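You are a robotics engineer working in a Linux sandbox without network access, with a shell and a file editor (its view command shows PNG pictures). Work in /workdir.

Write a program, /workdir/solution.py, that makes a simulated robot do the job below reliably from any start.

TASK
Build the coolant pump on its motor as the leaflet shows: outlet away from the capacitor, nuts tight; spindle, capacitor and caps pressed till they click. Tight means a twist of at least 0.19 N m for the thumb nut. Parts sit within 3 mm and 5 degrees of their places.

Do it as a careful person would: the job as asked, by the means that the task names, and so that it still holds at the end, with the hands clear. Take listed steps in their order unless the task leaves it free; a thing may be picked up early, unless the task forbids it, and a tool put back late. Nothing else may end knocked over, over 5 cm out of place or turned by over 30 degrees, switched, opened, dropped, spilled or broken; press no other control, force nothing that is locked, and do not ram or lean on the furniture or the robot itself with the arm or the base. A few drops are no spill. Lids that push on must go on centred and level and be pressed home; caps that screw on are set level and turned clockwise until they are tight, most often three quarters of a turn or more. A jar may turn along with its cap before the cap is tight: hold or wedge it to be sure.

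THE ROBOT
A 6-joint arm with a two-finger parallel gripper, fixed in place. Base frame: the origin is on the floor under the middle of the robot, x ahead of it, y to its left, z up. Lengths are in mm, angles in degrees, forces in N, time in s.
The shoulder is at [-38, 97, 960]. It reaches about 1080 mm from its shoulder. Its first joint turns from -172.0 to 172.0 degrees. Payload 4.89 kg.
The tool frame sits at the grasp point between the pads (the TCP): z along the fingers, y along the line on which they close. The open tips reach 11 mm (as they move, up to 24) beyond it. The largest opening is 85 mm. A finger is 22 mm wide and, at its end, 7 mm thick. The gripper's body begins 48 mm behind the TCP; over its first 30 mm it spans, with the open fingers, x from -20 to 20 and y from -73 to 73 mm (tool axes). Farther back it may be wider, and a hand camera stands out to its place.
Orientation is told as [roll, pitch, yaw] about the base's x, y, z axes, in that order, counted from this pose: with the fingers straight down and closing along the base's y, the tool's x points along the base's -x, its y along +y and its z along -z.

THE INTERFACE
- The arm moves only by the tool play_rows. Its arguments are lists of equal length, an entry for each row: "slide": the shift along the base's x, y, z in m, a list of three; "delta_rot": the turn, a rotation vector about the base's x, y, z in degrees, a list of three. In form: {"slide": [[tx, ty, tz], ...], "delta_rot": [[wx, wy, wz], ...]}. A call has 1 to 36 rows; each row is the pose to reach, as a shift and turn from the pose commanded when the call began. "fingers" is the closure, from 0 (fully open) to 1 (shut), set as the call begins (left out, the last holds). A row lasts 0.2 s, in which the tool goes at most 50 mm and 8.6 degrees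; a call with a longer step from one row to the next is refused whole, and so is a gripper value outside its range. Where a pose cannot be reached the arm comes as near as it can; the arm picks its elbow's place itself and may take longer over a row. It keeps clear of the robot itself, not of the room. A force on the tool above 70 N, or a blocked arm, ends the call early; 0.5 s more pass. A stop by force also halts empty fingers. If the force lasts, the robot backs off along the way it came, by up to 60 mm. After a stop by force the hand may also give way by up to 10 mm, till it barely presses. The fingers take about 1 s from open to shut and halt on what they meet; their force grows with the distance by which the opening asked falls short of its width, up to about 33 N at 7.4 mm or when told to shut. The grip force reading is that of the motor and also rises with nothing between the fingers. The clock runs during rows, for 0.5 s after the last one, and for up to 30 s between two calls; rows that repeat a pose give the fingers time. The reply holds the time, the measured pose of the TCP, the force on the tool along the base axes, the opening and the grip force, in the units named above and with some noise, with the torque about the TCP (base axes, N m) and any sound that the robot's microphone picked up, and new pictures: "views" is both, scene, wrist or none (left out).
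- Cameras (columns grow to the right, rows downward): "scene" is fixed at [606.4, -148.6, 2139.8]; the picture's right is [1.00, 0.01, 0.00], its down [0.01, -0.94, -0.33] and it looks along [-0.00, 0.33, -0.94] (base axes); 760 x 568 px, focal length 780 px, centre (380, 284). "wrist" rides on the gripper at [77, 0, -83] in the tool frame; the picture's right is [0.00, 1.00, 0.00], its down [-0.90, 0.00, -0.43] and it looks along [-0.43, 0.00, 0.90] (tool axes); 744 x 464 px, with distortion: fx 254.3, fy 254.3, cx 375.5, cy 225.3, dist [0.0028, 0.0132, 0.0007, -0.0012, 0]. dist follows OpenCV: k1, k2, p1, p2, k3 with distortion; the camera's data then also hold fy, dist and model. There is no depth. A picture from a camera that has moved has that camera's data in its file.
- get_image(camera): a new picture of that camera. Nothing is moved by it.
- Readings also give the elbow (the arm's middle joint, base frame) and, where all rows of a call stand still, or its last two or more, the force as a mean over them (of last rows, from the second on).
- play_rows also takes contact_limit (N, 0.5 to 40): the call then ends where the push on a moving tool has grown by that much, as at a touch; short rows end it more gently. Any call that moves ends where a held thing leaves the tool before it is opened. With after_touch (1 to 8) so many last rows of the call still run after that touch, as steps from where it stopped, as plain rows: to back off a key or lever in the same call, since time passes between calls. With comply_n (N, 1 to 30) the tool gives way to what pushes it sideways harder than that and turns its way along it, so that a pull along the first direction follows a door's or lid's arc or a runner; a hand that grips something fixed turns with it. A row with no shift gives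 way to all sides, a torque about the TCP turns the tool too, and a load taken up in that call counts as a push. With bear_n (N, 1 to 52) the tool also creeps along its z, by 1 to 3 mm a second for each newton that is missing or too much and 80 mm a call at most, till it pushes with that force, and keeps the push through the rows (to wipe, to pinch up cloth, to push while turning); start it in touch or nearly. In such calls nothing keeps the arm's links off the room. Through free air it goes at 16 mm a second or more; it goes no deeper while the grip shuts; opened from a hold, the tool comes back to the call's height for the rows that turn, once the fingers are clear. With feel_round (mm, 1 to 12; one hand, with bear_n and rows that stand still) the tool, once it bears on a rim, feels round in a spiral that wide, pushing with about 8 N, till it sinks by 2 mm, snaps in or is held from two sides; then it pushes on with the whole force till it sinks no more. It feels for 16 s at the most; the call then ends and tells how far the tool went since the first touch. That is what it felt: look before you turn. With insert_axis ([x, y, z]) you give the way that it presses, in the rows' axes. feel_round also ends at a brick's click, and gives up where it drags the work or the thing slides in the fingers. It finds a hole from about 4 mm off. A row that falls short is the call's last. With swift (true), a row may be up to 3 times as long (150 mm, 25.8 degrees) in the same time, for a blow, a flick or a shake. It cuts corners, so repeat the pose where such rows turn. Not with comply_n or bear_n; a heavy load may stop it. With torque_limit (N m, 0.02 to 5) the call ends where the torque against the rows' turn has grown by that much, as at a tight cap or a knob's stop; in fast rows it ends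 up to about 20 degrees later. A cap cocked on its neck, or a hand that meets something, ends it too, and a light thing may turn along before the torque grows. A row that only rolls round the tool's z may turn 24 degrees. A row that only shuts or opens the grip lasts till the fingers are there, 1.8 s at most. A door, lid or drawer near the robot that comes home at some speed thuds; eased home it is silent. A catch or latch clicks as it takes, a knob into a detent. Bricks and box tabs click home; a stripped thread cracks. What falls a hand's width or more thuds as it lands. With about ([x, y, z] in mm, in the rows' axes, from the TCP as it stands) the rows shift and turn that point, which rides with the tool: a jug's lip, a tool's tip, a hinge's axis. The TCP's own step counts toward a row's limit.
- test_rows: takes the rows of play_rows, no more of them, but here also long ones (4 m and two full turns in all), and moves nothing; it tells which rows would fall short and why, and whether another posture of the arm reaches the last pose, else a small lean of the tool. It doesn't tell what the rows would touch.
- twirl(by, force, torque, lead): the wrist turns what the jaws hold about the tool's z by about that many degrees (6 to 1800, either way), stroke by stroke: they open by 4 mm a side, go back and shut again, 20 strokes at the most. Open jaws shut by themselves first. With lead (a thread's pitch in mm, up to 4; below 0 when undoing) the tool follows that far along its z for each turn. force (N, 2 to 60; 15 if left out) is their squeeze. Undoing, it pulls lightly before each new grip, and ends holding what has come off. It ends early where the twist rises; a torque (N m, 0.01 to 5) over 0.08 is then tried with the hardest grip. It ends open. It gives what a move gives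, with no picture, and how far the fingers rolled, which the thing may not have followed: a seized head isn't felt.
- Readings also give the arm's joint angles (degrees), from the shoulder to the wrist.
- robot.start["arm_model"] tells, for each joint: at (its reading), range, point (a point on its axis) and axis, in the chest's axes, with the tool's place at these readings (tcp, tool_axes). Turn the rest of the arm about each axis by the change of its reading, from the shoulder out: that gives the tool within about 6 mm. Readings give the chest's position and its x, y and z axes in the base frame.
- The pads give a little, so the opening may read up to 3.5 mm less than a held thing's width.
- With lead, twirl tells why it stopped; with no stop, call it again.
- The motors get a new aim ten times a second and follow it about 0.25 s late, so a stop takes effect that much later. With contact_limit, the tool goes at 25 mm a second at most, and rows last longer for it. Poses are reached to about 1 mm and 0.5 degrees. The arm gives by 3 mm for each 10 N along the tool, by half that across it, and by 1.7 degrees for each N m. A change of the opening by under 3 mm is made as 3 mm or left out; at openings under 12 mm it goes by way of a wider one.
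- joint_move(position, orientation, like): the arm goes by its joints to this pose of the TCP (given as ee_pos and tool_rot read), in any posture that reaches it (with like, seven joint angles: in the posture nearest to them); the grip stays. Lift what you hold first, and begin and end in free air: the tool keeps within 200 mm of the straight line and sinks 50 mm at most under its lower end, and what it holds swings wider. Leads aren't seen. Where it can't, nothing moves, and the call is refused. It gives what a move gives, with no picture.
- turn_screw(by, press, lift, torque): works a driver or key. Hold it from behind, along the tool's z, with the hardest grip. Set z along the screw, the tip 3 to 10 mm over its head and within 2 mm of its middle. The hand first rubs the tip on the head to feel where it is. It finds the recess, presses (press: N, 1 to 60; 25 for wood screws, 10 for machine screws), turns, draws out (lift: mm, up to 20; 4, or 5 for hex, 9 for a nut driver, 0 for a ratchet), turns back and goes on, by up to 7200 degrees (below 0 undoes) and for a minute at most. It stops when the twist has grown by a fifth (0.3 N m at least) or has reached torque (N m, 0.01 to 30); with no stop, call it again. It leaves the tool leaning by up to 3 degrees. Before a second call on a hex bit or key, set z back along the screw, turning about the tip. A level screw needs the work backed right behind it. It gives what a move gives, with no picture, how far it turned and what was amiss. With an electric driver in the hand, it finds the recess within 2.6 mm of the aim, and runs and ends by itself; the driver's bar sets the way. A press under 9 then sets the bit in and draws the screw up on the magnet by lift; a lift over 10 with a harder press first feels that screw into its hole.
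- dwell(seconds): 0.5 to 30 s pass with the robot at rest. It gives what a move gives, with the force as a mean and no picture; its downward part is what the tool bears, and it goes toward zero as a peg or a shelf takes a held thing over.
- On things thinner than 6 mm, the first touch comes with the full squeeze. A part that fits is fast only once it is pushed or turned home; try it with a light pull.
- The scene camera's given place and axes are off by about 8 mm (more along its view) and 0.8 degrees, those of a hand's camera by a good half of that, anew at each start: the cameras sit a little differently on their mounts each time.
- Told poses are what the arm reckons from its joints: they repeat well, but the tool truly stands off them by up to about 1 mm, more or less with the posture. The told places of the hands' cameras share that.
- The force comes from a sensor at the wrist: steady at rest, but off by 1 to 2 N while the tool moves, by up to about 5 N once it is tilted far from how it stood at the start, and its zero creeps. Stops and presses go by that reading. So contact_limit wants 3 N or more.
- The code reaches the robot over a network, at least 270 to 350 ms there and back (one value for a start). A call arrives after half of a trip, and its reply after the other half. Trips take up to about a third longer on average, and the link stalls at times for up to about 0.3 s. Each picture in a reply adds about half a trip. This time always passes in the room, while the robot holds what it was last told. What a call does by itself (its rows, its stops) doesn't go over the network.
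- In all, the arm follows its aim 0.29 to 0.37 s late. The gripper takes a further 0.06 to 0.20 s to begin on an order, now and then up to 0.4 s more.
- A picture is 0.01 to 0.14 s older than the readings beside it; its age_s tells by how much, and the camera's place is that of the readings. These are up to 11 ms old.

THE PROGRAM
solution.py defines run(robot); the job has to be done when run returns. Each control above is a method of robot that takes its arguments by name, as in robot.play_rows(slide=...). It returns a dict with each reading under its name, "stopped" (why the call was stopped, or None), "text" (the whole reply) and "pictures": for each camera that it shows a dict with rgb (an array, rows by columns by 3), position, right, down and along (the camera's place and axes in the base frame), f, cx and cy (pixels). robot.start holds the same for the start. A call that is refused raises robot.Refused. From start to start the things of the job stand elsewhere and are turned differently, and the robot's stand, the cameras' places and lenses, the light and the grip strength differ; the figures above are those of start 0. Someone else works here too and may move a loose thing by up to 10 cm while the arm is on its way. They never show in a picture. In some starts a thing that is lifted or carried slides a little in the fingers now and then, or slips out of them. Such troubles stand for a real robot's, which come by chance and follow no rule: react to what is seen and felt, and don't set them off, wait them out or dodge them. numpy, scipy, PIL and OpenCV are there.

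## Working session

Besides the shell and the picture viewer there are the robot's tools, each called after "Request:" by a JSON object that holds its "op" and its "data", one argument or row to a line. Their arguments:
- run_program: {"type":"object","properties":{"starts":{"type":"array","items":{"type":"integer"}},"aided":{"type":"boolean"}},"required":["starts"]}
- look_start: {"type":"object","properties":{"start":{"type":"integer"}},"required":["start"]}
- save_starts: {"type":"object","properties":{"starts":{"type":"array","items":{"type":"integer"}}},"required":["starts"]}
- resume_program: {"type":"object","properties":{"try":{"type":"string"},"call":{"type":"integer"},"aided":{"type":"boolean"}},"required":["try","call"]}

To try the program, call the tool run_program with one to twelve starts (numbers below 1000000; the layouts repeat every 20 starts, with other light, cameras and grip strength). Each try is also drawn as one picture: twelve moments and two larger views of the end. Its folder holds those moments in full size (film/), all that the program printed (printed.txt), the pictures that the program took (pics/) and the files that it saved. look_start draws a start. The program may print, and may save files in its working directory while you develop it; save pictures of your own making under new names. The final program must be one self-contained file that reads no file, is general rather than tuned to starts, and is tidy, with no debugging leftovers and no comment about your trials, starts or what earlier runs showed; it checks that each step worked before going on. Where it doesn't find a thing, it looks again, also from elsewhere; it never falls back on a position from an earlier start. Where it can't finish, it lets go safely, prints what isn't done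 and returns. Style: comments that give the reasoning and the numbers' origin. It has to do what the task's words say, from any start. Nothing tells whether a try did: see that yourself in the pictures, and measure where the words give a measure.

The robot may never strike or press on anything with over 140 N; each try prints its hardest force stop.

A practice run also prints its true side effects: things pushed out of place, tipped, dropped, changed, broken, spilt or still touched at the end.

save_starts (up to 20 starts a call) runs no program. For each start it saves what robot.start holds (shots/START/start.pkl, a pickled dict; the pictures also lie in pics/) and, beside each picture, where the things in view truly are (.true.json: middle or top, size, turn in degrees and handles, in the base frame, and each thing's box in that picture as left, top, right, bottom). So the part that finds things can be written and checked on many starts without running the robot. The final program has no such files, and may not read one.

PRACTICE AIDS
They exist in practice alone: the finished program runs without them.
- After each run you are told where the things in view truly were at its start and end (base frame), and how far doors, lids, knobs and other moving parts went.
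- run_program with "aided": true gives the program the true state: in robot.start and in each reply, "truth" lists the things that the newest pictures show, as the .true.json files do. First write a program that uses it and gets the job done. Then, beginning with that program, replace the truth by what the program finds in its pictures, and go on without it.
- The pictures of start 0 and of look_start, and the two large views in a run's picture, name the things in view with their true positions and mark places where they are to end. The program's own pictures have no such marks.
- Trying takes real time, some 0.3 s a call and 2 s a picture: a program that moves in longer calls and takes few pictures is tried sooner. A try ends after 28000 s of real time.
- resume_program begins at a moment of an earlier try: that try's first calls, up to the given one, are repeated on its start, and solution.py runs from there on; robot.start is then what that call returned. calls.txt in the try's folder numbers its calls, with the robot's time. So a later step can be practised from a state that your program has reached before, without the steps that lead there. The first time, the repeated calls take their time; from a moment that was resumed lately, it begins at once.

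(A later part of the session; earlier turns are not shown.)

```bash
cd /workdir; ls; wc -l src/*.py; cat src/a_head.py src/b_geom.py src/c_shapes.py
```

```text
__pycache__
all_truth.txt
build.py
core.py
dev
pics
runs
shots
solution.py
src
start0
t0.py
t1.py
v
   10 src/a_head.py
  194 src/b_geom.py
  130 src/c_shapes.py
  303 src/d_vision.py
  317 src/e_bench.py
  216 src/f_arm.py
  188 src/g_scout.py
  242 src/h_handler.py
  305 src/i_job.py
 1905 total
import contextlib
import functools
import itertools

import cv2
import numpy as np
from scipy import ndimage
from scipy.spatial.transform import Rotation


# ---------------------------------------------------------------------------
# Poses (4 x 4 matrices, mm) and solids
# ---------------------------------------------------------------------------

X, Y, Z = np.eye(3)


def unit(v):
    v = np.asarray(v, float)
    return v / np.maximum(np.linalg.norm(v, axis=-1, keepdims=True), 1e-12)


def norm(v):
    return float(np.linalg.norm(v))


def pose(rotation, place):
    T = np.eye(4)
    T[:3, :3], T[:3, 3] = rotation, place
    return T


def shift(x=0.0, y=0.0, z=0.0):
    return pose(np.eye(3), (x, y, z))


def turn(vector):
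    """Turn about the origin by a rotation vector in degrees."""
    return pose(cv2.Rodrigues(np.radians(np.array(vector, float)))[0], 0)


def inverse(T):
    return pose(T[:3, :3].T, -T[:3, :3].T @ T[:3, 3])


def apply(T, points):
    return np.asarray(points, float) @ T[:3, :3].T + T[:3, 3]


def turn_between(A, B):
    """Rotation vector (degrees, outer frame) that turns pose A into pose B."""
    return Rotation.from_matrix(B[:3, :3] @ A[:3, :3].T).as_rotvec(degrees=True)


def angle(a, b):
    return float(np.degrees(np.arccos(np.clip(unit(a) @ unit(b), -1, 1))))


def heading(v):
    return float(np.degrees(np.arctan2(v[1], v[0])))


def level(degrees):
    """The level unit vector of that heading."""
    return np.array([np.cos(np.radians(degrees)), np.sin(np.radians(degrees)), 0.0])


def wrap(degrees):
    return (degrees + 180.0) % 360.0 - 180.0


def lean(T):
    """Angle between a part's axis and the vertical."""
    return angle(T[:3, 2], Z)


def swing(a, b):
    """The shortest turn that takes direction a to direction b."""
    return turn(unit(np.cross(a, b)) * angle(a, b))


def along(axis, place):
    """A pose at that place whose z is the given axis."""
    z = unit(axis)
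    x = unit(np.cross(Y if abs(z[1]) < 0.9 else X, z))
    return pose(np.c_[x, np.cross(z, x), z], place)


def moved(T, vector):
    return shift(*vector) @ T


def blend(A, B, k):
    """The pose at fraction k of the straight way from A to B."""
    return pose(turn(k * turn_between(A, B))[:3, :3] @ A[:3, :3], A[:3, 3] + k * (B[:3, 3] - A[:3, 3]))


def steps_between(A, B, mm, degrees):
    """Poses on the straight way from A to B, no more than that far apart."""
    count = int(np.ceil(max(norm((B - A)[:3, 3]) / mm, norm(turn_between(A, B)) / degrees, 1)))
    return [blend(A, B, k / count) for k in range(1, count)] + [B]


class Ring:
    """A cylinder along z, hollow if it has a bore. drawn says which of its edges show in a picture:
    T and B the outer rim at top and bottom, t and b the bore's, S the sides."""

    def __init__(self, radius, z0, z1, bore=0.0, at=(0.0, 0.0), drawn="TBSt"):
        self.radius, self.z0, self.z1, self.bore, self.drawn = radius, z0, z1, bore, drawn
        self.at = np.array(at, float)

    def shifted(self, x, y, z):
        return Ring(self.radius, self.z0 + z, self.z1 + z, self.bore, self.at + (x, y), self.drawn)

    def distance(self, P):
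        r = np.hypot(P[:, 0] - self.at[0], P[:, 1] - self.at[1])
        dr = np.maximum(r - self.radius, self.bore - r) if self.bore else r - self.radius
        dz = np.maximum(self.z0 - P[:, 2], P[:, 2] - self.z1)
        return np.hypot(np.maximum(dr, 0), np.maximum(dz, 0)) + np.minimum(np.maximum(dr, dz), 0)

    def hides(self, P, eye, skin=0.15):
        """Which lines from the points to the eye pass through it? The skin spares its own edges."""
        d, o = eye - P, P[:, :2] - self.at
        dz = np.where(np.abs(d[:, 2]) < 1e-9, 1e-9, d[:, 2])
        ta, tb = (self.z0 + skin - P[:, 2]) / dz, (self.z1 - skin - P[:, 2]) / dz
        t0, t1 = np.maximum(np.minimum(ta, tb), 0), np.minimum(np.maximum(ta, tb), 1)
        a, b, c = (d[:, :2] ** 2).sum(1) + 1e-9, (o * d[:, :2]).sum(1), (o ** 2).sum(1)
        nearest, first, last = (a * t * t + 2 * b * t + c for t in (np.clip(-b / a, t0, t1), t0, t1))
        inside = np.maximum(first, last) < (self.bore + skin) ** 2
        return (t0 < t1) & (nearest < (self.radius - skin) ** 2) & ~inside

    def circle(self, radius, z, count):
        a = (np.arange(count) + 0.5) * 2 * np.pi / count
        c, s = np.cos(a), np.sin(a)
        return np.c_[self.at[0] + radius * c, self.at[1] + radius * s, np.full(count, z)], np.c_[-s, c, 0 * a]

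    def edges(self, eye, pitch):
        """Points on its edges as seen from the eye, with their tangents."""
        rims = {"T": (self.radius, self.z1), "B": (self.radius, self.z0),
                "t": (self.bore, self.z1), "b": (self.bore, self.z0)}
        out = [self.circle(r, z, max(12, int(2 * np.pi * r / pitch)))
               for key, (r, z) in rims.items() if key in self.drawn and r]
        e = eye[:2] - self.at
        if "S" in self.drawn and norm(e) > self.radius * 1.2:
            count = max(1, int((self.z1 - self.z0) / pitch))
            z = self.z0 + (np.arange(count) + 0.5) / count * (self.z1 - self.z0)
            for side in (-1, 1):
                a = np.arctan2(e[1], e[0]) + side * np.arccos(self.radius / norm(e))
                xy = self.at + self.radius * np.array([np.cos(a), np.sin(a)])
                out.append((np.c_[np.tile(xy, (count, 1)), z], np.tile(Z, (count, 1))))
        return out

    def corners(self):
        return np.vstack([self.circle(self.radius, z, 20)[0] for z in (self.z0, self.z1)])


class Box:
    """A box along the axes. If drawn, the four edges of its top show in a picture."""

    def __init__(self, low, high, drawn=False):
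        self.low, self.high, self.drawn = np.minimum(low, high) * 1.0, np.maximum(low, high) * 1.0, drawn

    def shifted(self, x, y, z):
        return Box(self.low + (x, y, z), self.high + (x, y, z), self.drawn)

    def distance(self, P):
        d = np.maximum(self.low - P, P - self.high)
        return np.linalg.norm(np.maximum(d, 0), axis=1) + np.minimum(d.max(1), 0)

    def hides(self, P, eye, skin=0.15):
        d = eye - P
        d = np.where(np.abs(d) < 1e-9, 1e-9, d)
        ta, tb = (self.low + skin - P) / d, (self.high - skin - P) / d
        return np.maximum(np.minimum(ta, tb).max(1), 0) < np.minimum(np.maximum(ta, tb).min(1), 1)

    def edges(self, eye, pitch):
        top = self.corners()[[1, 3, 7, 5]]
        out = []
        for a, b in zip(top, np.roll(top, 1, 0)) if self.drawn else ():
            count = max(1, int(norm(b - a) / pitch / 2))
            out.append((a + np.outer((np.arange(count) + 0.5) / count, b - a), np.tile(unit(b - a), (count, 1))))
        return out

    def corners(self):
        return np.array(list(itertools.product(*zip(self.low, self.high))))

    def skin(self, pitch):
        """Points all over its faces."""
        axes = [np.linspace(a, b, int(np.ceil((b - a) / pitch)) + 1) for a, b in zip(self.low, self.high)]
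        P = np.stack(np.meshgrid(*axes), -1).reshape(-1, 3)
        return P[self.distance(P) > -1e-6]


def distance_to(solids, T, P):
    """Distance of each point from the solids, which stand at pose T."""
    local = apply(inverse(T), P)
    return np.min([s.distance(local) for s in solids], 0)


def hidden_by(solids, T, P, eye):
    local, eye = apply(inverse(T), P), apply(inverse(T), eye)
    return np.any([s.hides(local, eye) for s in solids], 0)


# ---------------------------------------------------------------------------
# The shapes of things, measured from close pictures (mm; origin at the middle of the foot, z up)
# ---------------------------------------------------------------------------

BENCH = 740.0        # nominal height of the bench; the motor's pictures refine it
BOARD = 10.0         # thickness of the two parts boards
FLANGE = 104.0       # the motor's flange, over the bench
STUD_TOP = 153.0
STUDS = [(35.36 * a, 35.36 * b) for a, b in ((1, 1), (-1, -1), (1, -1), (-1, 1))]   # crosswise, on a 100 mm circle
SOCKET_X = -90.0     # the capacitor's socket, from the motor's axis; the outlet is to point the other way
SOCKET_TOP = 94.0
OUTLET_X = 70.0      # the casing's outlet, from its axis
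LUG_TOP = 40.0
PORT_TOP = 73.0


MAT, GREY, DARK, YELLOW, RED = range(5)      # classes of colour


class Shape:
    """A kind of thing. A part is taken by the width grip, between the two heights of one of its bands; from straight
    above, the fingertips go down to the height tips. A ring that is pinched by its wall has that wall at offset."""

    def __init__(self, name, solids, colour=None, grip=0.0, bands=(), tips=0.0, offset=0.0, is_round=True):
        self.name, self.solids, self.colour, self.is_round = name, solids, colour, is_round
        self.grip, self.bands, self.tips, self.offset = grip, bands, tips, offset
        self.hull = np.vstack([s.corners() for s in solids])
        self.height = self.hull[:, 2].max()
        self.middle = np.array([0, 0, self.height / 2])
        self.radius = np.linalg.norm(self.hull - self.middle, axis=1).max()
        self.pitch = float(np.clip(self.radius / 14, 1.0, 6.0))      # spacing of the points along its edges


CAN = Shape("magnet can", [Ring(17.7, 0, 30, 16, drawn="BS"), Ring(16, 0, 2, drawn=""), Ring(29, 30, 36, 15.9),
                           Ring(25.2, 36, 39.8, 22.1, drawn="Tt"), Ring(9.2, 2, 7.5, 4.8, drawn="Tt")],
            YELLOW, grip=58, bands=[(30, 36)], tips=31.0)
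SPINDLE = Shape("spindle", [Ring(3, 0, 6, drawn=""), Ring(5.5, 6, 9, drawn="T"), Ring(3, 9, 56.5, drawn="TS")],
                GREY, grip=6, bands=[(46, 56)], tips=42.0)
WASHER = Shape("thrust washer", [Ring(9, 0, 3, 3.8)], RED, grip=18, bands=[(0, 3)], tips=-0.5)
IMPELLER = Shape("impeller", [Ring(14.5, 0, 27, 3, drawn="BSb"), Ring(21.1, 27, 29, 3, drawn="B"),
                              Ring(8.6, 29, 36.3, 3, drawn="Tt")], GREY, grip=42, bands=[(27, 33)], tips=26.5)
SEAL = Shape("seal", [Ring(29, 1.2, 2.3, 25.4, drawn="Tt")], RED, grip=5.6, bands=[(0, 3.5)], tips=-1.5, offset=26.3)
OUTLET = [Box((36, -8, 12), (OUTLET_X, 8, 28)), Ring(10.3, 12.5, PORT_TOP, at=(OUTLET_X, 0))]
CASING = Shape("casing", [Ring(37, 0, 38), Ring(10.3, 38, PORT_TOP, drawn="TS")] + OUTLET
               + [Ring(9.4, 0, LUG_TOP, 3.35, at) for at in STUDS],
               DARK, grip=20.6, bands=[(52, 73)], tips=46.0, is_round=False)
NUT = Shape("thumb nut", [Ring(12.5, 5.3, 15, 2.85), Ring(6.7, 0, 5.3, 2.85, drawn="BSb")],
            YELLOW, grip=25, bands=[(5.3, 15)], tips=6.0)
CAP = Shape("port cap", [Ring(14, 0, 13.5, 11, drawn="BSb"), Ring(14, 13.5, 15.7, drawn="TS")],
            YELLOW, grip=28, bands=[(0, 15.7)], tips=3.0)
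# The black band lies nearer to the capacitor's top, as the leaflet draws it.
CAPACITOR = Shape("capacitor", [Ring(12.4, 0.6, 28.3, drawn="BS"), Ring(12.4, 28.3, 40, drawn="TBS"),
                                Ring(12.4, 40, 57.2, drawn="TS")], GREY, grip=25, tips=36.0,
                  bands=[(32, 52), (18, 38), (3, 20)])

MOTOR = Shape("motor", [Ring(60, 94, FLANGE, 20.2, drawn="TBt"), Ring(41, 8, 93.5, 18.8, drawn="t"),
                        Box((-105, -74.7, 0), (75, 74.7, 8), True), Box((-110, -22, 40), (-40, 22, 76.2), True),
                        Ring(17, 76.2, SOCKET_TOP, 14, (SOCKET_X, 0), "Tt")]
              + [Ring(2.8, FLANGE, STUD_TOP, at=at, drawn="S") for at in STUDS], is_round=False)

# The board with the small parts: two cups, the seal's bridge, a pin and three posts.
WASHER_POSTS, SPINDLE_POST, SEAL_BRIDGE = [(60, -75), (0, -75)], (60, -15), (-45, 60)
KIT_BOARD = Shape("parts board", [Box((-100, -110, 0), (100, 110, BOARD), True), Ring(22, BOARD, 42, 18.5, (50, 60)),
                                  Ring(16.5, BOARD, 20, 13.3, (-65, -50)), Ring(2.5, BOARD, 20, at=(-5, -10), drawn=""),
                                  Box((-82, 52, BOARD), (-8, 68, 20), True), Ring(11.5, 20, 24, at=SEAL_BRIDGE, drawn="T")]
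                  + [Ring(6.5, BOARD, 19.5, at=at, drawn="") for at in WASHER_POSTS + [SPINDLE_POST]], is_round=False)
STOCK = ([(WASHER, (*at, 19.7)) for at in WASHER_POSTS]
         + [(SPINDLE, (*SPINDLE_POST, 13.8)), (SEAL, (*SEAL_BRIDGE, 20))])
BARE_BOARD = Shape("second board", [Box((-110, -120, 0), (110, 120, BOARD), True)]
                   + [Ring(3, BOARD, 17, at=at, drawn="") for at in ((-75, -85), (-20, -85), (-75, -30), (-20, -30))],
                   is_round=False)
# The leaflet is an A3 sheet that leans back by 28 degrees; steps of 30 mm stand for the slope.
LEAFLET = Shape("leaflet", [Box((-225, z * np.tan(np.radians(28)), z), (225, 195, z + 30)) for z in range(0, 270, 30)]
                + [Box((-212, -0.5, -1), (212, 0.5, 0.5), True)],
                is_round=False)


PALM = Box((-20, -73, -110), (20, 73, -48))


def fingertip(width):
    """How far the tips reach beyond the TCP: the fingers swing on 57.5 mm links, from 11 mm when open to 24."""
    return 11.0 + np.sqrt(57.5 ** 2 - (width / 2 - 5.5) ** 2) - 44.0


def fingers(width):
    """Pad, back and knuckle of both fingers, in the tool frame."""
    tip, w = fingertip(width), width / 2
    return [box for s in (-1, 1) for box in (Box((-11, s * w, tip - 38), (11, s * (w + 7.5), tip)),
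                                             Box((-8, s * w, tip - 38), (8, s * (w + 14), tip - 7)),
                                             Box((-19, s * w, tip - 64), (19, s * (w + 34), tip - 37)))]


@functools.lru_cache(maxsize=None)
def hand_points(width):
    """Points over the hand, and the room to leave round each: none at the pads, more on the rougher outline."""
    side = 64 + width / 8
    body = [Box((-20, -side, -110), (20, side, -48)),
            Box((62, -16, -135), (99, 16, -76)),          # the camera with its bracket
            Box((-57, -19, -125), (-30, 19, -88))]        # the box across from it
    boxes = zip(fingers(width) + body, (3.5, 6, 7) * 2 + (8,) * 3, (0, 1, 3) * 2 + (4,) * 3)
    points = [(box.skin(pitch), room) for box, pitch, room in boxes]
    return np.vstack([p for p, _ in points]), np.concatenate([np.full(len(p), room) for p, room in points])


class Thing:
    """A shape at a pose. doubt (mm) is how far off that pose may be, and is kept clear round it."""

    def __init__(self, shape, T, doubt=0.0):
        self.shape, self.pose, self.doubt = shape, T, doubt
        self.share = self.evidence = 0.0        # how well it fitted the pictures
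        self.stock = None                       # its entry in STOCK, if it stands there

    @property
    def middle(self):
        return apply(self.pose, self.shape.middle)

    def distance(self, P):
        return distance_to(self.shape.solids, self.pose, P) - self.doubt

    def hides(self, P, eye):
        return hidden_by(self.shape.solids, self.pose, P, eye)

    def may_hide(self, centre, radius, eye):
        """A quick test by bounding balls: can it be in the way to anything in that ball?"""
        way = eye - centre
        nearest = centre + way * np.clip((self.middle - centre) @ way / (way @ way), 0, 1)
        return norm(nearest - self.middle) < self.shape.radius + radius
```

```bash
cd /workdir; cat src/d_vision.py
```

```text
# ---------------------------------------------------------------------------
# Pictures and the fitting of shapes to them
# ---------------------------------------------------------------------------

# The wrist camera's nominal pose in the tool frame (x right, y down, z along its view).
NOMINAL_MOUNT = shift(77, 0, -83) @ turn(-25.5 * Y) @ turn(90 * Z)
MAT_COLOUR = np.array([83.5, 100.0, 75.5])      # the bench's mat, when the boards look neutral grey
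PLAIN_EDGE = 0.12                               # change of brightness per pixel at which an edge counts half


class Lens:
    """The wrist camera. Its mount is some 5 mm off the told one, so all views share one that is refined."""

    def __init__(self, picture):
        self.matrix = np.array([[picture["f"], 0, picture["cx"] - 0.5],
                                [0, picture.get("fy", picture["f"]), picture["cy"] - 0.5], [0, 0, 1]])
        self.size = picture["rgb"].shape[1::-1]
        self.straight = cv2.initUndistortRectifyMap(self.matrix, np.array(picture.get("dist", np.zeros(5)), float),
                                                    None, self.matrix, self.size, cv2.CV_32FC1)
        self.frame = grown(cv2.remap(np.ones(self.size[::-1], np.uint8), *self.straight, cv2.INTER_NEAREST), -4)
        self.mount = NOMINAL_MOUNT.copy()
        self.gains = np.ones(3, np.float32)

    def balance(self, views):
        """Take the colour cast out by the green mat, which is the commonest greenish colour."""
        rgb = np.vstack([view.image[::4, ::4].reshape(-1, 3) for view in views]) + 2
        green = np.log(rgb[:, 1] ** 2 / (rgb[:, 0] * rgb[:, 2]))
        counts, bins = np.histogram(green, np.arange(0.18, 1.0, 0.02))
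        commonest = bins[np.argmax(ndimage.gaussian_filter1d(counts * 1.0, 2))] + 0.01
        self.gains = (MAT_COLOUR / np.median(rgb[np.abs(green - commonest) < 0.06], 0)).astype(np.float32)


def sample(image, pixels):
    """The image's values at an (n, m, 2) array of pixels."""
    pixels = np.asarray(pixels, np.float32)
    return cv2.remap(image, pixels[..., 0], pixels[..., 1], cv2.INTER_LINEAR, borderMode=cv2.BORDER_REPLICATE)


def grown(mask, pixels):
    """The mask widened by so many pixels, or narrowed if that is below 0."""
    disc = cv2.getStructuringElement(cv2.MORPH_ELLIPSE, (2 * abs(pixels) + 1,) * 2)
    return (cv2.dilate if pixels > 0 else cv2.erode)(mask.astype(np.uint8), disc, borderValue=0) > 0


def filled(size, pixels):
    """The mask of the pixels' convex hull."""
    mask = np.zeros(size, np.uint8)
    if len(pixels):
        cv2.fillConvexPoly(mask, cv2.convexHull(np.clip(pixels, -3e4, 3e4).round().astype(np.int32)), 1)
    return mask > 0


def oriented_edges(image):
    """For eight directions, how near each pixel is to a plain edge across that direction (0 to 1)."""
    gx, gy = (cv2.Sobel(image, -1, *order, scale=1 / 8) for order in ((1, 0), (0, 1)))
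    xx, xy, yy = (cv2.transform(product, np.ones((1, 3))) for product in (gx * gx, gx * gy, gy * gy))
    square = xx + yy + 1e-6
    contrast = square / (cv2.transform(image, np.ones((1, 3)) / 3) + 25) ** 2
    strength = contrast / (contrast + PLAIN_EDGE ** 2)
    maps = []
    for a in np.arange(8) * np.pi / 8:
        c, s = float(np.cos(a)), float(np.sin(a))
        across = xx * c * c + 2 * xy * c * s + yy * s * s
        before, after = (cv2.warpAffine(across, np.array([[1, 0, k * c], [0, 1, k * s]]), across.shape[::-1])
                         for k in (-1, 1))
        ridge = strength * np.square(np.square(across / square)) * (across >= np.maximum(before, after))
        maps.append(cv2.GaussianBlur(cv2.dilate(ridge, np.ones((3, 3))), (0, 0), 0.9))
    return np.minimum(np.array(maps) * 1.1, 1)


def direction_bins(normals):
    return np.rint(np.arctan2(normals[:, 1], normals[:, 0]) / np.pi * 8).astype(int) % 8


class View:
    """One wrist picture, freed of its distortion, with the pose of the tool that took it."""

    def __init__(self, reply, lens):
        picture = reply["pictures"]["wrist"]
        self.lens, self.hand = lens, fingers(float(reply["gripper_width"])) + [PALM]
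        self.held = None        # the part in the hand, where it hides things
        # The picture's axes are told more finely than tool_rot is.
        axes = Rotation.from_matrix(np.c_[picture["right"], picture["down"], picture["along"]]).as_matrix()
        self.tool = pose(axes @ NOMINAL_MOUNT[:3, :3].T, reply["ee_pos"])
        smooth = cv2.GaussianBlur(picture["rgb"].astype(np.float32), (0, 0), 0.7)
        self.image = cv2.remap(smooth, *lens.straight, cv2.INTER_CUBIC, borderMode=cv2.BORDER_REPLICATE).clip(0, 255)

    @property
    def camera(self):
        return self.tool @ self.lens.mount

    @property
    def eye(self):
        return self.camera[:3, 3]

    def project(self, P):
        P = apply(inverse(self.camera), P) @ self.lens.matrix.T
        return P[..., :2] / np.maximum(P[..., 2:], 1.0)

    def shows(self, P):
        """Which points lie in the picture and not behind the hand?"""
        u, v = self.project(P).clip(0, np.array(self.lens.size) - 1).astype(int).T
        shown = self.lens.frame[v, u] & ~hidden_by(self.hand, self.tool, P, self.eye)
        return shown & ~self.held.hides(P, self.eye) if self.held else shown

    def outline(self, solids, T):
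        """The pixels that the solids cover."""
        mask = np.zeros(self.lens.frame.shape, bool)
        for solid in solids:
            P = apply(T, solid.corners())
            if apply(inverse(self.camera), P)[:, 2].max() > 0:
                mask |= filled(mask.shape, self.project(P))
        return mask

    def free(self, others=()):
        """The pixels in which neither the hand nor one of the other things is seen."""
        mask = self.lens.frame & ~grown(self.outline(self.hand, self.tool), 12)
        for other in [*others, *filter(None, [self.held])]:
            mask &= ~grown(self.outline(other.shape.solids, other.pose), 3)
        return mask

    def edge_maps(self):
        return (oriented_edges(self.image) * 255).astype(np.uint8)

    def colours(self):
        """The class of each pixel. As logarithms, red over green and green over blue are -0.16 and 0.25 on the mat,
        0 and 0 on grey, 0.2 and 0.4 or more on brass and yellow, 0.5 or more and 0.15 to 0.6 on the red parts. The 12
        that is added keeps the grain of black things from counting as colour."""
        rgb = cv2.GaussianBlur(self.image, (0, 0), 0.8) * self.lens.gains
        r, g, b = np.moveaxis(np.log(rgb + 12), 2, 0)
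        classes = np.where(rgb[..., 1] < 50, DARK, GREY).astype(np.uint8)
        classes[(r - g < -0.07) & (g - b > 0.11) & (rgb[..., 1] > 28)] = MAT
        classes[(r - b > 0.27) & (r - g > 0.03) & (rgb[..., 0] > 35)] = YELLOW
        classes[(r - g > np.clip(1.3 * (g - b), 0.27, 0.42)) & (rgb[..., 0] > 24)] = RED
        return classes


class Plan:
    """A square of the bench seen from above, in cells; its rows run along y."""

    def __init__(self, centre, half, cell):
        self.cell, self.count = cell, 2 * int(np.ceil(half / cell)) + 1
        self.corner = np.array(centre[:2], float) - cell * (self.count // 2)
        self.xy = self.corner + cell * np.moveaxis(np.mgrid[:self.count, :self.count][::-1], 0, 2)

    def lay(self, view, image, z):
        """A picture of that view, laid on the level plane at that height."""
        plane = np.array([[self.cell, 0, self.corner[0]], [0, self.cell, self.corner[1]], [0, 0, z], [0, 0, 1]])
        homography = view.lens.matrix @ inverse(view.camera)[:3] @ plane
        return cv2.warpPerspective(image.astype(np.float32), homography, (self.count,) * 2,
                                   flags=cv2.INTER_LINEAR | cv2.WARP_INVERSE_MAP)

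    def weight(self, view, mask, z):
        """How much the view tells of each cell: nothing off the mask or lower than 30 degrees over the plane."""
        steep = (view.eye[2] - z) / np.hypot(np.linalg.norm(self.xy - view.eye[:2], axis=2), view.eye[2] - z)
        ahead = (self.xy - view.eye[:2]) @ view.camera[:2, 2] + (z - view.eye[2]) * view.camera[2, 2] > 0
        return ((self.lay(view, mask, z) > 0.99) * ahead * (steep > 0.5) * steep ** 3).astype(np.float32)


def visible_edges(solids, T, view, pitch, others=()):
    """Points on the edges of the solids that the view shows (their own frame), and the normals in the picture."""
    eye = apply(inverse(T), view.eye)
    pieces = [piece for s in solids for piece in s.edges(eye, pitch)]
    P, tangent = np.vstack([p for p, _ in pieces]), np.vstack([t for _, t in pieces])
    world = apply(T, P)
    keep = view.shows(world) & ~hidden_by(solids, T, world, view.eye)
    for other in others:
        if other.may_hide(T[:3, 3], np.linalg.norm(P, axis=1).max(), view.eye):
            keep &= ~other.hides(world, view.eye)
    P, tangent = P[keep], tangent[keep]
    way = unit(view.project(apply(T, P + 0.1 * tangent)) - view.project(apply(T, P)))
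    return P, way[:, ::-1] * (1, -1)


def find_edges(view, pixels, normals, reach):
    """Along each normal, the offset of the likeliest edge within reach (pixels) and its strength (0 to 1)."""
    steps = np.arange(-np.ceil(reach * 2) - 2, np.ceil(reach * 2) + 3) * 0.5
    line = pixels[:, None] + steps[None, :, None] * normals[:, None]
    aside = (normals[:, ::-1] * (1, -1))[:, None]
    colour = sum(sample(view.image, line + k * aside) for k in (-1, 0, 1)) / 3
    slope = np.linalg.norm(colour[:, 2:] - colour[:, :-2], axis=2)
    # Contrast counts against brightness, so that edges on black parts count too; it saturates at a plain edge.
    contrast = slope[:, 1:-1] / (colour[:, 2:-2].mean(2) + 25)
    peak = (slope[:, 1:-1] >= slope[:, :-2]) & (slope[:, 1:-1] > slope[:, 2:])
    strength = peak * contrast ** 2 / (contrast ** 2 + PLAIN_EDGE ** 2)
    best = np.argmax(strength * np.exp(-0.5 * (steps[2:-2] / (0.7 * reach)) ** 2), axis=1)
    rows = np.arange(len(best))
    before, at, after = (slope[rows, best + k] for k in (0, 1, 2))
    fine = np.clip(0.5 * (before - after) / np.minimum(before - 2 * at + after, -1e-6), -0.5, 0.5)
    return steps[best + 2] + 0.5 * fine, strength[rows, best]


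def match(shape, T, views, others=()):
    """How well the shape's edges lie on edges of the pictures: the share that does, and the evidence (mm of edge
    found, less 0.4 of all that should show), which also tells a richer true pose from a plainer false one."""
    found = []
    for view in views:
        P, normals = visible_edges(shape.solids, T, view, shape.pitch, others)
        if len(P):
            offset, strength = find_edges(view, view.project(apply(T, P)), normals, 1.5)
            found.append(strength * np.exp(-0.5 * (offset / 0.8) ** 2))
    if sum(map(len, found)) < 8:
        return 0.0, -np.inf
    found = np.concatenate(found)
    return float(found.mean()), float((found - 0.4).sum() * shape.pitch)


def refine(shape, T, views, spread, reaches=(4, 3, 2, 1.5, 1.5), frame=np.eye(3), others=(), calibrate=False):
    """Draw the shape's edges onto those of the pictures. spread tells how far the pose may be off: three shifts (mm)
    and three turns (degrees) along the axes of frame. With calibrate, the camera's mount is fitted as well."""
    spread = np.r_[np.maximum(spread, 1e-3), (5, 5, 5, 1, 1, 1) if calibrate else ()]
    total = np.zeros(len(spread))
    for reach in reaches:
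        middle = apply(T, shape.middle)
        rows, offsets, strengths = [np.zeros((0, len(spread)))], [[]], [[]]
        for view in views:
            P, normals = visible_edges(shape.solids, T, view, shape.pitch, others)
            if not len(P):
                continue
            world = apply(T, P)
            pixels = view.project(world)
            offset, strength = find_edges(view, pixels, normals, reach)
            # Pixels along the normal for each mm that a point moves.
            gain = np.stack([((view.project(world + 0.01 * a) - pixels) * normals).sum(1) * 100 for a in (X, Y, Z)], 1)
            row = [gain @ frame, np.radians(np.cross(world - middle, gain)) @ frame]
            if calibrate:
                axes = view.camera[:3, :3]
                row += [-gain @ axes, -np.radians(np.cross(world - view.eye, gain)) @ axes]
            rows.append(np.hstack(row))
            offsets.append(offset)
            strengths.append(strength)
        J, offset, strength = np.vstack(rows), np.concatenate(offsets), np.concatenate(strengths)
        step = np.zeros(len(spread))
        for _ in range(3):
            weight = strength / (1 + ((offset - J @ step) / (0.35 * reach)) ** 2)
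            step = np.linalg.solve(J.T @ (J * weight[:, None]) + np.diag(spread ** -2),
                                   J.T @ (weight * offset) - total * spread ** -2)
        total += step
        T = shift(*(middle + frame @ step[:3])) @ turn(frame @ step[3:6]) @ shift(*-middle) @ T
        if calibrate:
            views[0].lens.mount = views[0].lens.mount @ shift(*step[6:9]) @ turn(step[9:])
    return T


def search(shape, poses, shifts, views, others=()):
    """For each pose, the shift at which its edges fit best. Gives (evidence, pose) pairs, the best first."""
    results = []
    for T in poses:
        middle, score = apply(T, shape.middle), np.zeros(len(shifts))
        for view in views:
            P, normals = visible_edges(shape.solids, T, view, 2 * shape.pitch, others)
            maps = view.edge_maps
            # Small shifts move the whole outline alike.
            slid = (view.project(middle + shifts) - view.project(middle))[:, None] + view.project(apply(T, P))
            u, v = (np.clip(np.rint(slid[..., k]).astype(int), 0, maps.shape[2 - k] - 1) for k in (0, 1))
            score += maps[direction_bins(normals), v, u].sum(1) / 255 - 0.3 * len(P)
        results.append((score.max(), moved(T, shifts[score.argmax()])))
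    return sorted(results, key=lambda r: -r[0])


def sweep(shape, views, masks, centre, half, yaws):
    """Look for a large thing that stands on the bench anywhere in a square. Its level rims are sought among the
    edges of the pictures, laid on the planes of those rims. Gives (evidence, pose) for each yaw, the best first."""
    cell = 4.0
    pieces = [piece for solid in shape.solids for piece in solid.edges(1e5 * Z, 4.0)]
    P, tangent = np.vstack([p for p, _ in pieces]), np.vstack([t for _, t in pieces])
    keep = (tangent[:, 2] == 0) & ~hidden_by(shape.solids, np.eye(4), P, 1e5 * Z)
    P, tangent = P[keep], tangent[keep]
    border = int(np.linalg.norm(P[:, :2], axis=1).max() / cell) + 2
    plan = Plan(centre, half + border * cell, cell)
    planes = {}
    for z in [z for z in set(P[:, 2]) if np.mean(P[:, 2] == z) > 0.08]:
        edges, weights = 0, 0.05
        for view, mask in zip(views, masks):
            weight = plan.weight(view, mask, BENCH + z)
            if weight.any():
                smooth = cv2.GaussianBlur(view.image, (0, 0), 400 / (view.eye[2] - BENCH - z))
                edges = edges + (oriented_edges(plan.lay(view, smooth, BENCH + z)) - 0.3) * weight
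                weights = weights + weight
        planes[z] = edges / weights + np.zeros((8, plan.count, plan.count), np.float32)
    results, inner = [], plan.count - 2 * border
    for yaw in yaws:
        R, score = turn(yaw * Z), np.zeros((inner, inner), np.float32)
        cells = np.rint(apply(R, P)[:, :2] / cell).astype(int) + border
        for (i, j), z, k in zip(cells, P[:, 2], direction_bins(np.cross(apply(R, tangent), Z))):
            if z in planes:
                score += planes[z][k, j:j + inner, i:i + inner]
        j, i = np.unravel_index(score.argmax(), score.shape)
        results.append((score[j, i], shift(*plan.xy[j + border, i + border], BENCH) @ R))
    return sorted(results, key=lambda r: -r[0])


def grid(*ranges):
    """All combinations of the given x, y and z values."""
    return np.array(list(itertools.product(*ranges)), float)


def span(half, step):
    return np.arange(-np.ceil(half / step), np.ceil(half / step) + 1) * step
```

```bash
cd /workdir; cat src/e_bench.py
```

```text
# ---------------------------------------------------------------------------
# What stands where on the bench
# ---------------------------------------------------------------------------

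SURVEY_HEIGHT = BENCH + 310     # of the TCP; the leaflet, the tallest thing, is 265 mm high
# Directions about 20 degrees apart in which a loose part's axis may point; refine does the rest.
AXES = [np.sin(np.radians(tilt)) * level(azimuth) + np.cos(np.radians(tilt)) * Z
        for tilt, count in ((0, 1), (180, 1), (90, 24), (28, 9), (53, 14), (73, 16), (107, 16), (127, 14), (152, 9))
        for azimuth in np.arange(count) * 360 / count]
# The classes in which a part of each colour may show: grey parts have black on them too.
LOOKS = {GREY: (GREY, DARK), DARK: (DARK,), YELLOW: (YELLOW,), RED: (RED,)}


def resting(shape, T, place):
    """The pose with T's orientation whose middle is over that place and whose lowest point is at its height."""
    T = pose(T[:3, :3], 0)
    return moved(T, place - np.r_[apply(T, shape.middle)[:2], apply(T, shape.hull)[:, 2].min()])


def nearest_views(views, place, others, count):
    """The views that see that place from nearest by."""
    probe = place + grid((-8, 8), (-8, 8), (0,))
    good = [view for view in views if view.shows(probe).all() and angle(view.eye - place, Z) < 65
            and not any(other.hides(probe, view.eye).all() for other in others)]
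    return sorted(good, key=lambda view: norm(view.eye - place))[:count]


def own_colour(shape, T, views, others):
    """The share of the shape in the pictures that has its colour. The casing's outlet, which alone tells how it is
    turned, has to have that colour by itself too."""
    shares = [1.0]
    for solids in [shape.solids] + [OUTLET] * (shape is CASING):
        seen = []
        for view in views:
            if shape.colour == RED:         # thin rings: the middle of the wall counts
                ring = solids[0]
                P = apply(T, ring.circle((ring.radius + ring.bore) / 2, (ring.z0 + ring.z1) / 2, 24)[0])
                u, v = view.project(P[view.shows(P)]).round().astype(int).T
                seen.extend(view.colours[v, u])
            else:
                seen.extend(view.colours[grown(view.outline(solids, T), -1) & view.free(others)])
        shares += [float(np.mean(np.isin(seen, LOOKS[shape.colour])))] if seen else []
    return min(shares)


def suspects(colour, area, thickness):
    """The parts that a patch of that colour, area and half width can be. The casing covers 6500 square mm,
    the can 2600, the impeller and the capacitor 1400 each, a cap 600, a nut 500 and the spindle 350."""
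    if thickness > 55 or (area > 4500 and colour != DARK):
        return []
    if colour == RED:
        return [WASHER, SEAL]
    if colour == YELLOW:
        return [NUT, CAP] * bool(thickness < 21) + [CAN] * bool(area > 800)
    if area > 3000 and colour == DARK:
        return [CASING]
    return [IMPELLER, CAPACITOR] * bool(area > 300) + [SPINDLE] * bool(thickness < 7)


class Bench:
    def __init__(self):
        self.outline = None         # of the mat
        self.pump = self.kit = self.leaflet = None
        self.boards, self.parts = [], []
        self.wanted = []            # the shapes of the parts that are not yet on the pump
        self.stock = list(STOCK)    # the places on the parts board that have not been emptied

    @property
    def large(self):
        return [thing for thing in (self.pump, self.leaflet) if thing] + self.boards

    def others(self, *but):
        return [thing for thing in self.large + self.parts if thing not in but]

    def inside(self, xy):
        """How far the point lies inside the edge of the mat; as long as that is not seen, it may be anywhere."""
        return 0.0 if self.outline is None else cv2.pointPolygonTest(self.outline, (float(xy[0]), float(xy[1])), True)

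    def on_plan(self, plan):
        """The cells of the plan that lie on the mat."""
        return filled((plan.count,) * 2, (self.outline[:, 0] - plan.corner) / plan.cell)

    def heights(self, xy, radius):
        """The heights at which the lowest point of a part at that place may be: on the mat or on a plate."""
        gaps = [thing.distance([np.r_[xy[:2], BENCH + 5]])[0] for thing in self.boards + [self.pump]]
        return BENCH + (np.linspace(0, BOARD, 4) if min(gaps) < radius else np.zeros(1))

    # -- the large things --

    def find_mat(self, views):
        plan = Plan((0, 0), 1500, 8)
        weights = [plan.weight(view, view.free(), BENCH) for view in views]
        mat = sum(w * plan.lay(view, view.colours == MAT, BENCH) for view, w in zip(views, weights))
        labels, _ = ndimage.label(grown(grown(mat > 0.5 * sum(weights) + 1e-3, -1), 2))
        sizes = np.bincount(labels.ravel(), minlength=2)[1:]
        if sizes.max() * plan.cell ** 2 > 100 ** 2:
            cells = np.isin(labels, 1 + np.nonzero(sizes > 0.15 * sizes.max())[0])
            self.outline = cv2.convexHull(plan.xy[grown(cells, -1)].astype(np.float32))

    def whole(self):
        """Centre and half width of a square that holds the mat."""
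        low, high = self.outline.min(0)[0], self.outline.max(0)[0]
        return (low + high) / 2, float((high - low).max() / 2)

    def find_large(self, shape, views, centre, half, others, yaws=range(0, 360, 4), reach=6):
        """The best fit of a large thing in that square, as (share, pose)."""
        found = sweep(shape, views, [view.free(others) for view in views], centre, half, yaws)
        tried, fits = [], []
        for _, T in found:
            if len(tried) < 5 and all(angle(T[:3, 0], A[:3, 0]) > 30 or norm(T[:3, 3] - A[:3, 3]) > 40 for A in tried):
                tried.append(T)
                near = sorted(views, key=lambda view: norm(view.eye - T[:3, 3]))[:5]
                T = refine(shape, T, near, (6, 6, 0, 0, 0, 3), (reach, 0.7 * reach, 3, 2, 1.5), others=others)
                fits.append((*match(shape, T, near, others), T))
        share, _, T = max(fits, key=lambda fit: fit[0] * (fit[1] > -np.inf))
        return share, T

    def find_pump(self, views):
        known = self.pump or Thing(MOTOR, shift(z=BENCH))
        share, T = self.find_large(known.shape, views, *self.whole(), [])
        if share < 0.25:
            raise Trouble("the motor is not seen")
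        self.pump = Thing(known.shape, moved(T, (known.pose[2, 3] - BENCH) * Z), 1.0)

    def follow_pump(self, views, least=0.33):
        """Refine where the pump stands. Someone may have moved it by 100 mm, so it is sought that far."""
        pump, others = self.pump, self.others(self.pump)
        T = refine(pump.shape, pump.pose, views, (4, 4, 0, 0, 0, 2), (5, 4, 3, 2, 1.5, 1.5), others=others)
        share, _ = match(pump.shape, T, views, others)
        if share < least:
            share, T = self.find_large(pump.shape, views, T[:3, 3], 130, [], heading(T[:3, 0]) + span(60, 3))
            T[2, 3] = pump.pose[2, 3]
        if share < least:
            raise Trouble("the pump is not where it was")
        pump.pose, pump.share = T, share

    def find_boards(self, views):
        self.boards, self.kit = [], None
        for shape in (KIT_BOARD, BARE_BOARD):
            share, T = self.find_large(shape, views, *self.whole(), self.large)
            if share > 0.3:
                self.boards.append(Thing(shape, T, 1.0))
                self.kit = self.boards[-1] if shape is KIT_BOARD else self.kit

    def find_leaflet(self, views, base):
        """Its foot is the one long straight border of the mat that is left, away from the bench's own edges."""
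        self.leaflet = None
        centre, half = self.whole()
        plan = Plan(centre, half, 16)
        inner = plan.xy[grown(self.on_plan(plan), -3)]
        inner = np.c_[inner, np.full(len(inner), BENCH)]
        masks = []
        for view in views:
            ahead = inner[apply(inverse(view.camera), inner)[:, 2] > 50]
            masks.append(filled(view.lens.frame.shape, view.project(ahead)) & view.free(self.large))
        facing = heading(centre - base[:2]) - 90
        _, T = sweep(LEAFLET, views, masks, centre, half, facing + span(60, 1.5))[0]
        self.leaflet = Thing(LEAFLET, refine(LEAFLET, T, views, (0, 4, 0, 0, 0, 1), frame=T[:3, :3]), 4.0)

    # -- the loose parts --

    def fit(self, shape, T, views, others):
        """Refine a part's pose; gives it as a thing that knows how well it fits. Wrong colours count against
        it, and so does a lowest point that is more than 2 mm off the heights at which it may rest."""
        T = refine(shape, T, views, (4, 4, 4, 10, 10, 10), others=others)
        if shape.colour == RED and lean(T) > 90:        # the washers and the seal are the same both ways up
            T = T @ shift(z=shape.height) @ turn(180 * X)
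        middle, flat = apply(T, shape.middle), Z * np.sign(T[2, 2])
        heights = self.heights(middle, shape.radius)
        # The pictures tell a lean only to about 1 mm at the rim, and with no plate to lean on a part stands flat.
        if angle(T[:3, 2], flat) < (15 if len(heights) == 1 else np.degrees((1 + (shape.colour == RED) / 2) / shape.radius)):
            T = shift(*middle) @ swing(T[:3, 2], flat) @ shift(*-middle) @ T
            T = refine(shape, T, views, (2, 2, 2, 0, 0, 2), (2, 1.5, 1.5), others=others)
        thing = Thing(shape, T, 1.0 if views[0].eye[2] < SURVEY_HEIGHT else 3.0)
        thing.share, thing.evidence = match(shape, T, views, others)
        astray = np.abs(apply(T, shape.hull)[:, 2].min() - heights).min()
        due = 0.6 if shape is CAPACITOR else 0.85       # its bright sides mirror the mat
        wrong = due - own_colour(shape, T, views, [other for other in others if other not in self.boards])
        thing.evidence -= shape.radius * len(views) * (6 * max(wrong, 0) + max(astray - 1 - thing.doubt, 0))
        return thing

    def identify(self, shapes, xy, views, others, half=14):
        """Which of the shapes lies at that place, and how? None if none of them fits."""
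        place = np.r_[xy[:2], BENCH]
        views = nearest_views(views, place + 18 * Z, others, 3)
        if not views or not shapes:
            return None
        others = [other for other in others if any(other.may_hide(place, 90, view.eye) for view in views)]
        step = (views[0].eye[2] - BENCH) / 170          # about a pixel and a half
        narrow, found = grid(span(3 * step, step), span(3 * step, step), (-2, 0, 2)), []
        for shape in shapes:
            wide = grid(span(half, step), span(half, step), self.heights(xy, shape.radius + half) - BENCH)
            turns = [along(axis, 0) for axis in AXES] if shape.is_round else [turn(a * Z) for a in range(0, 360, 6)]
            poses = [T for _, T in search(shape, [resting(shape, T, place) for T in turns], wide, views[:2], others)]
            if not shape.is_round:
                # The casing's four lugs look alike, and it leans by up to 10 degrees on the edge of a board.
                leans = [0 * Z] + [9 * level(a) for a in range(0, 360, 45)]
                poses = [T @ shift(z=35) @ turn(quarter * Z) @ turn(w) @ shift(z=-35)
                         for T in poses[:2] for quarter in (0, 90, 180, 270) for w in leans]
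            best = search(shape, poses[:12 if shape.is_round else None], narrow, views, others)
            fits = [self.fit(shape, T, views, others) for _, T in best[:5]]
            # The best fit is refined further, together with the poses that look most like it.
            alike = ([np.eye(4), shift(z=shape.height) @ turn(180 * X)] if shape.is_round
                     else [turn(quarter * Z) for quarter in (0, 90, 180, 270)])
            for _ in range(2):
                T = max(fits, key=lambda thing: thing.evidence).pose
                fits += [self.fit(shape, T @ change, views, others) for change in alike]
            found += fits
        thing = max(found, key=lambda thing: thing.evidence)
        return thing if thing.evidence > 0 else None

    def find_all(self, views):
        """Find the loose parts anew. The small ones hardly show from afar, so they are taken to be in their places
        on the parts board until a close look says otherwise."""
        self.parts = []
        for shape, place in self.stock if self.kit else ():
            self.parts.append(Thing(shape, self.kit.pose @ shift(*place), 2.0))
            self.parts[-1].stock = shape, place
        self.find_parts(views, *self.whole())

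    def confirm_stock(self, part, views):
        """Is the part in its place? It stands upright at a known height there, so only x and y are sought."""
        shape, others = part.shape, self.others(part)
        _, T = search(shape, [part.pose], grid(span(6, 0.7), span(6, 0.7), (0,)), views, others)[0]
        part.pose, part.doubt = refine(shape, T, views, (1, 1, 0, 0, 0, 0), (2, 1.5, 1.5), others=others), 1.0
        part.share, part.evidence = match(shape, part.pose, views, others)
        return part.share > 0.25 and own_colour(shape, part.pose, views, ()) > 0.4

    def unexplained(self, views, plan):
        """For each cell, whether most views show something on it that is not known, and the votes for its colour."""
        votes, total = np.zeros((5, plan.count, plan.count)), 1e-3
        raised = np.zeros((plan.count, plan.count), bool)
        cells = np.c_[plan.xy.reshape(-1, 2), np.full(plan.count ** 2, BENCH + 5)]
        for board in self.boards:
            raised |= (distance_to(board.shape.solids[:1], board.pose, cells) < 0).reshape(raised.shape)
        for view in views:
            free = view.free([thing for thing in self.others() if thing not in self.boards])
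            colours = view.colours.copy()
            for board in self.boards:
                free &= ~grown(view.outline(board.shape.solids[1:], board.pose), 3)
                # On a grey board, a grey part shows only by its edges.
                face = view.outline([Box(board.shape.solids[0].low + BOARD * Z, board.shape.solids[0].high)], board.pose)
                edgy = grown(grown((view.edge_maps.max(0) > 130) & grown(face, -5), 4), -5)
                colours[grown(view.outline(board.shape.solids[:1], board.pose), 3) & (colours == GREY) & ~edgy] = MAT
            for z, cells in ((BENCH + 2, ~raised), (BENCH + BOARD + 2, raised)):
                weight = plan.weight(view, free, z) * cells
                total = total + weight
                votes += [weight * plan.lay(view, colours == k, z) for k in range(5)]
        return votes[1:].sum(0) > 0.7 * total, votes

    def find_parts(self, views, centre, half):
        """Add whatever else lies in that square. What fits no part is kept as something to stay clear of."""
        plan = Plan(centre, half, 2.0)
        marked, votes = self.unexplained(views, plan)
        marked &= grown(self.on_plan(plan), -4)

        def explain(thing, margin):
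            xy = plan.xy[marked]
            heights = np.arange(5, 60, 10) if thing in self.parts else (5,)
            marked[marked] = np.min([thing.distance(np.c_[xy, np.full(len(xy), BENCH + z)]) for z in heights], 0) > margin

        for thing in self.others(*self.boards):
            explain(thing, 4)
        for _ in range(40):
            labels, _ = ndimage.label(marked, np.ones((3, 3)))
            sizes = np.bincount(labels.ravel(), minlength=2)[1:] * plan.cell ** 2
            if sizes.max() < 70:
                break
            blob = labels == 1 + sizes.argmax()
            depth = ndimage.distance_transform_edt(blob) * plan.cell
            colour = 1 + int(votes[1:, blob & (depth >= 0.5 * depth.max())].sum(1).argmax())
            around = np.linalg.norm(plan.xy - plan.xy[np.unravel_index(depth.argmax(), depth.shape)], axis=2)
            patch = blob & (around < max(3 * depth.max(), 20 if colour == YELLOW else 62))
            shapes = [shape for shape in suspects(colour, patch.sum() * plan.cell ** 2, depth.max())
                      if self.wanted.count(shape) > sum(part.stock[0] is shape for part in self.parts if part.stock)]
            middle = plan.xy[patch & (around < 30) if CASING in shapes else patch].mean(0)
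            thing = self.identify(shapes, middle, views, self.others())
            if thing:
                self.parts.append(thing)
                explain(thing, 3 + thing.shape.height / 5)      # the taller a thing, the more its patch is smeared
                marked &= around > 5
            else:
                if depth.max() > 7:
                    (x, y), radius = cv2.minEnclosingCircle(plan.xy[patch].astype(np.float32))
                    shape = Shape("something", [Ring(radius, 0, min(2 * radius, 65))], colour)
                    self.parts.append(Thing(shape, shift(x, y, BENCH)))
                marked &= ~patch

    def comb(self, shape, views):
        """Colour misses a grey part on a grey board, and one that mirrors the mat. So this tries one shape wherever
        the pictures show edges that the large things do not account for. Gives the fits, the best first."""
        plan, tall = Plan(*self.whole(), 5.0), [self.pump, self.leaflet]
        heights = BENCH + np.array((10, 30, 55))
        busy, total = np.zeros((2, len(heights), plan.count, plan.count))
        for view in views:
            free = view.free(tall)
            edges = (view.edge_maps.max(0) > 130) & free
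            for outline in (view.outline([solid], board.pose) for board in self.boards for solid in board.shape.solids):
                edges &= ~grown(outline, 2) | grown(outline, -3)
            for k, z in enumerate(heights):
                weight = plan.weight(view, free, z)
                busy[k] += weight * plan.lay(view, cv2.GaussianBlur(edges * 1.0, (0, 0), 3), z)
                total[k] += weight
        busy = ndimage.gaussian_filter(busy / (total + 0.1), (0, 1.2, 1.2)).max(0) * grown(self.on_plan(plan), -2)
        fits = []
        for _ in range(30):
            xy = plan.xy[np.unravel_index(busy.argmax(), busy.shape)]
            busy[np.linalg.norm(plan.xy - xy, axis=2) < 28] = 0
            fits += filter(None, [self.identify([shape], xy, views, self.large, 18)])
        leads = []
        for thing in sorted(fits, key=lambda thing: -thing.evidence):
            near = [part for part in self.parts + leads if norm(part.middle - thing.middle) < shape.radius]
            if all(part.shape is not shape and part.evidence < 1.5 * thing.evidence for part in near):
                leads.append(thing)
        return leads
```

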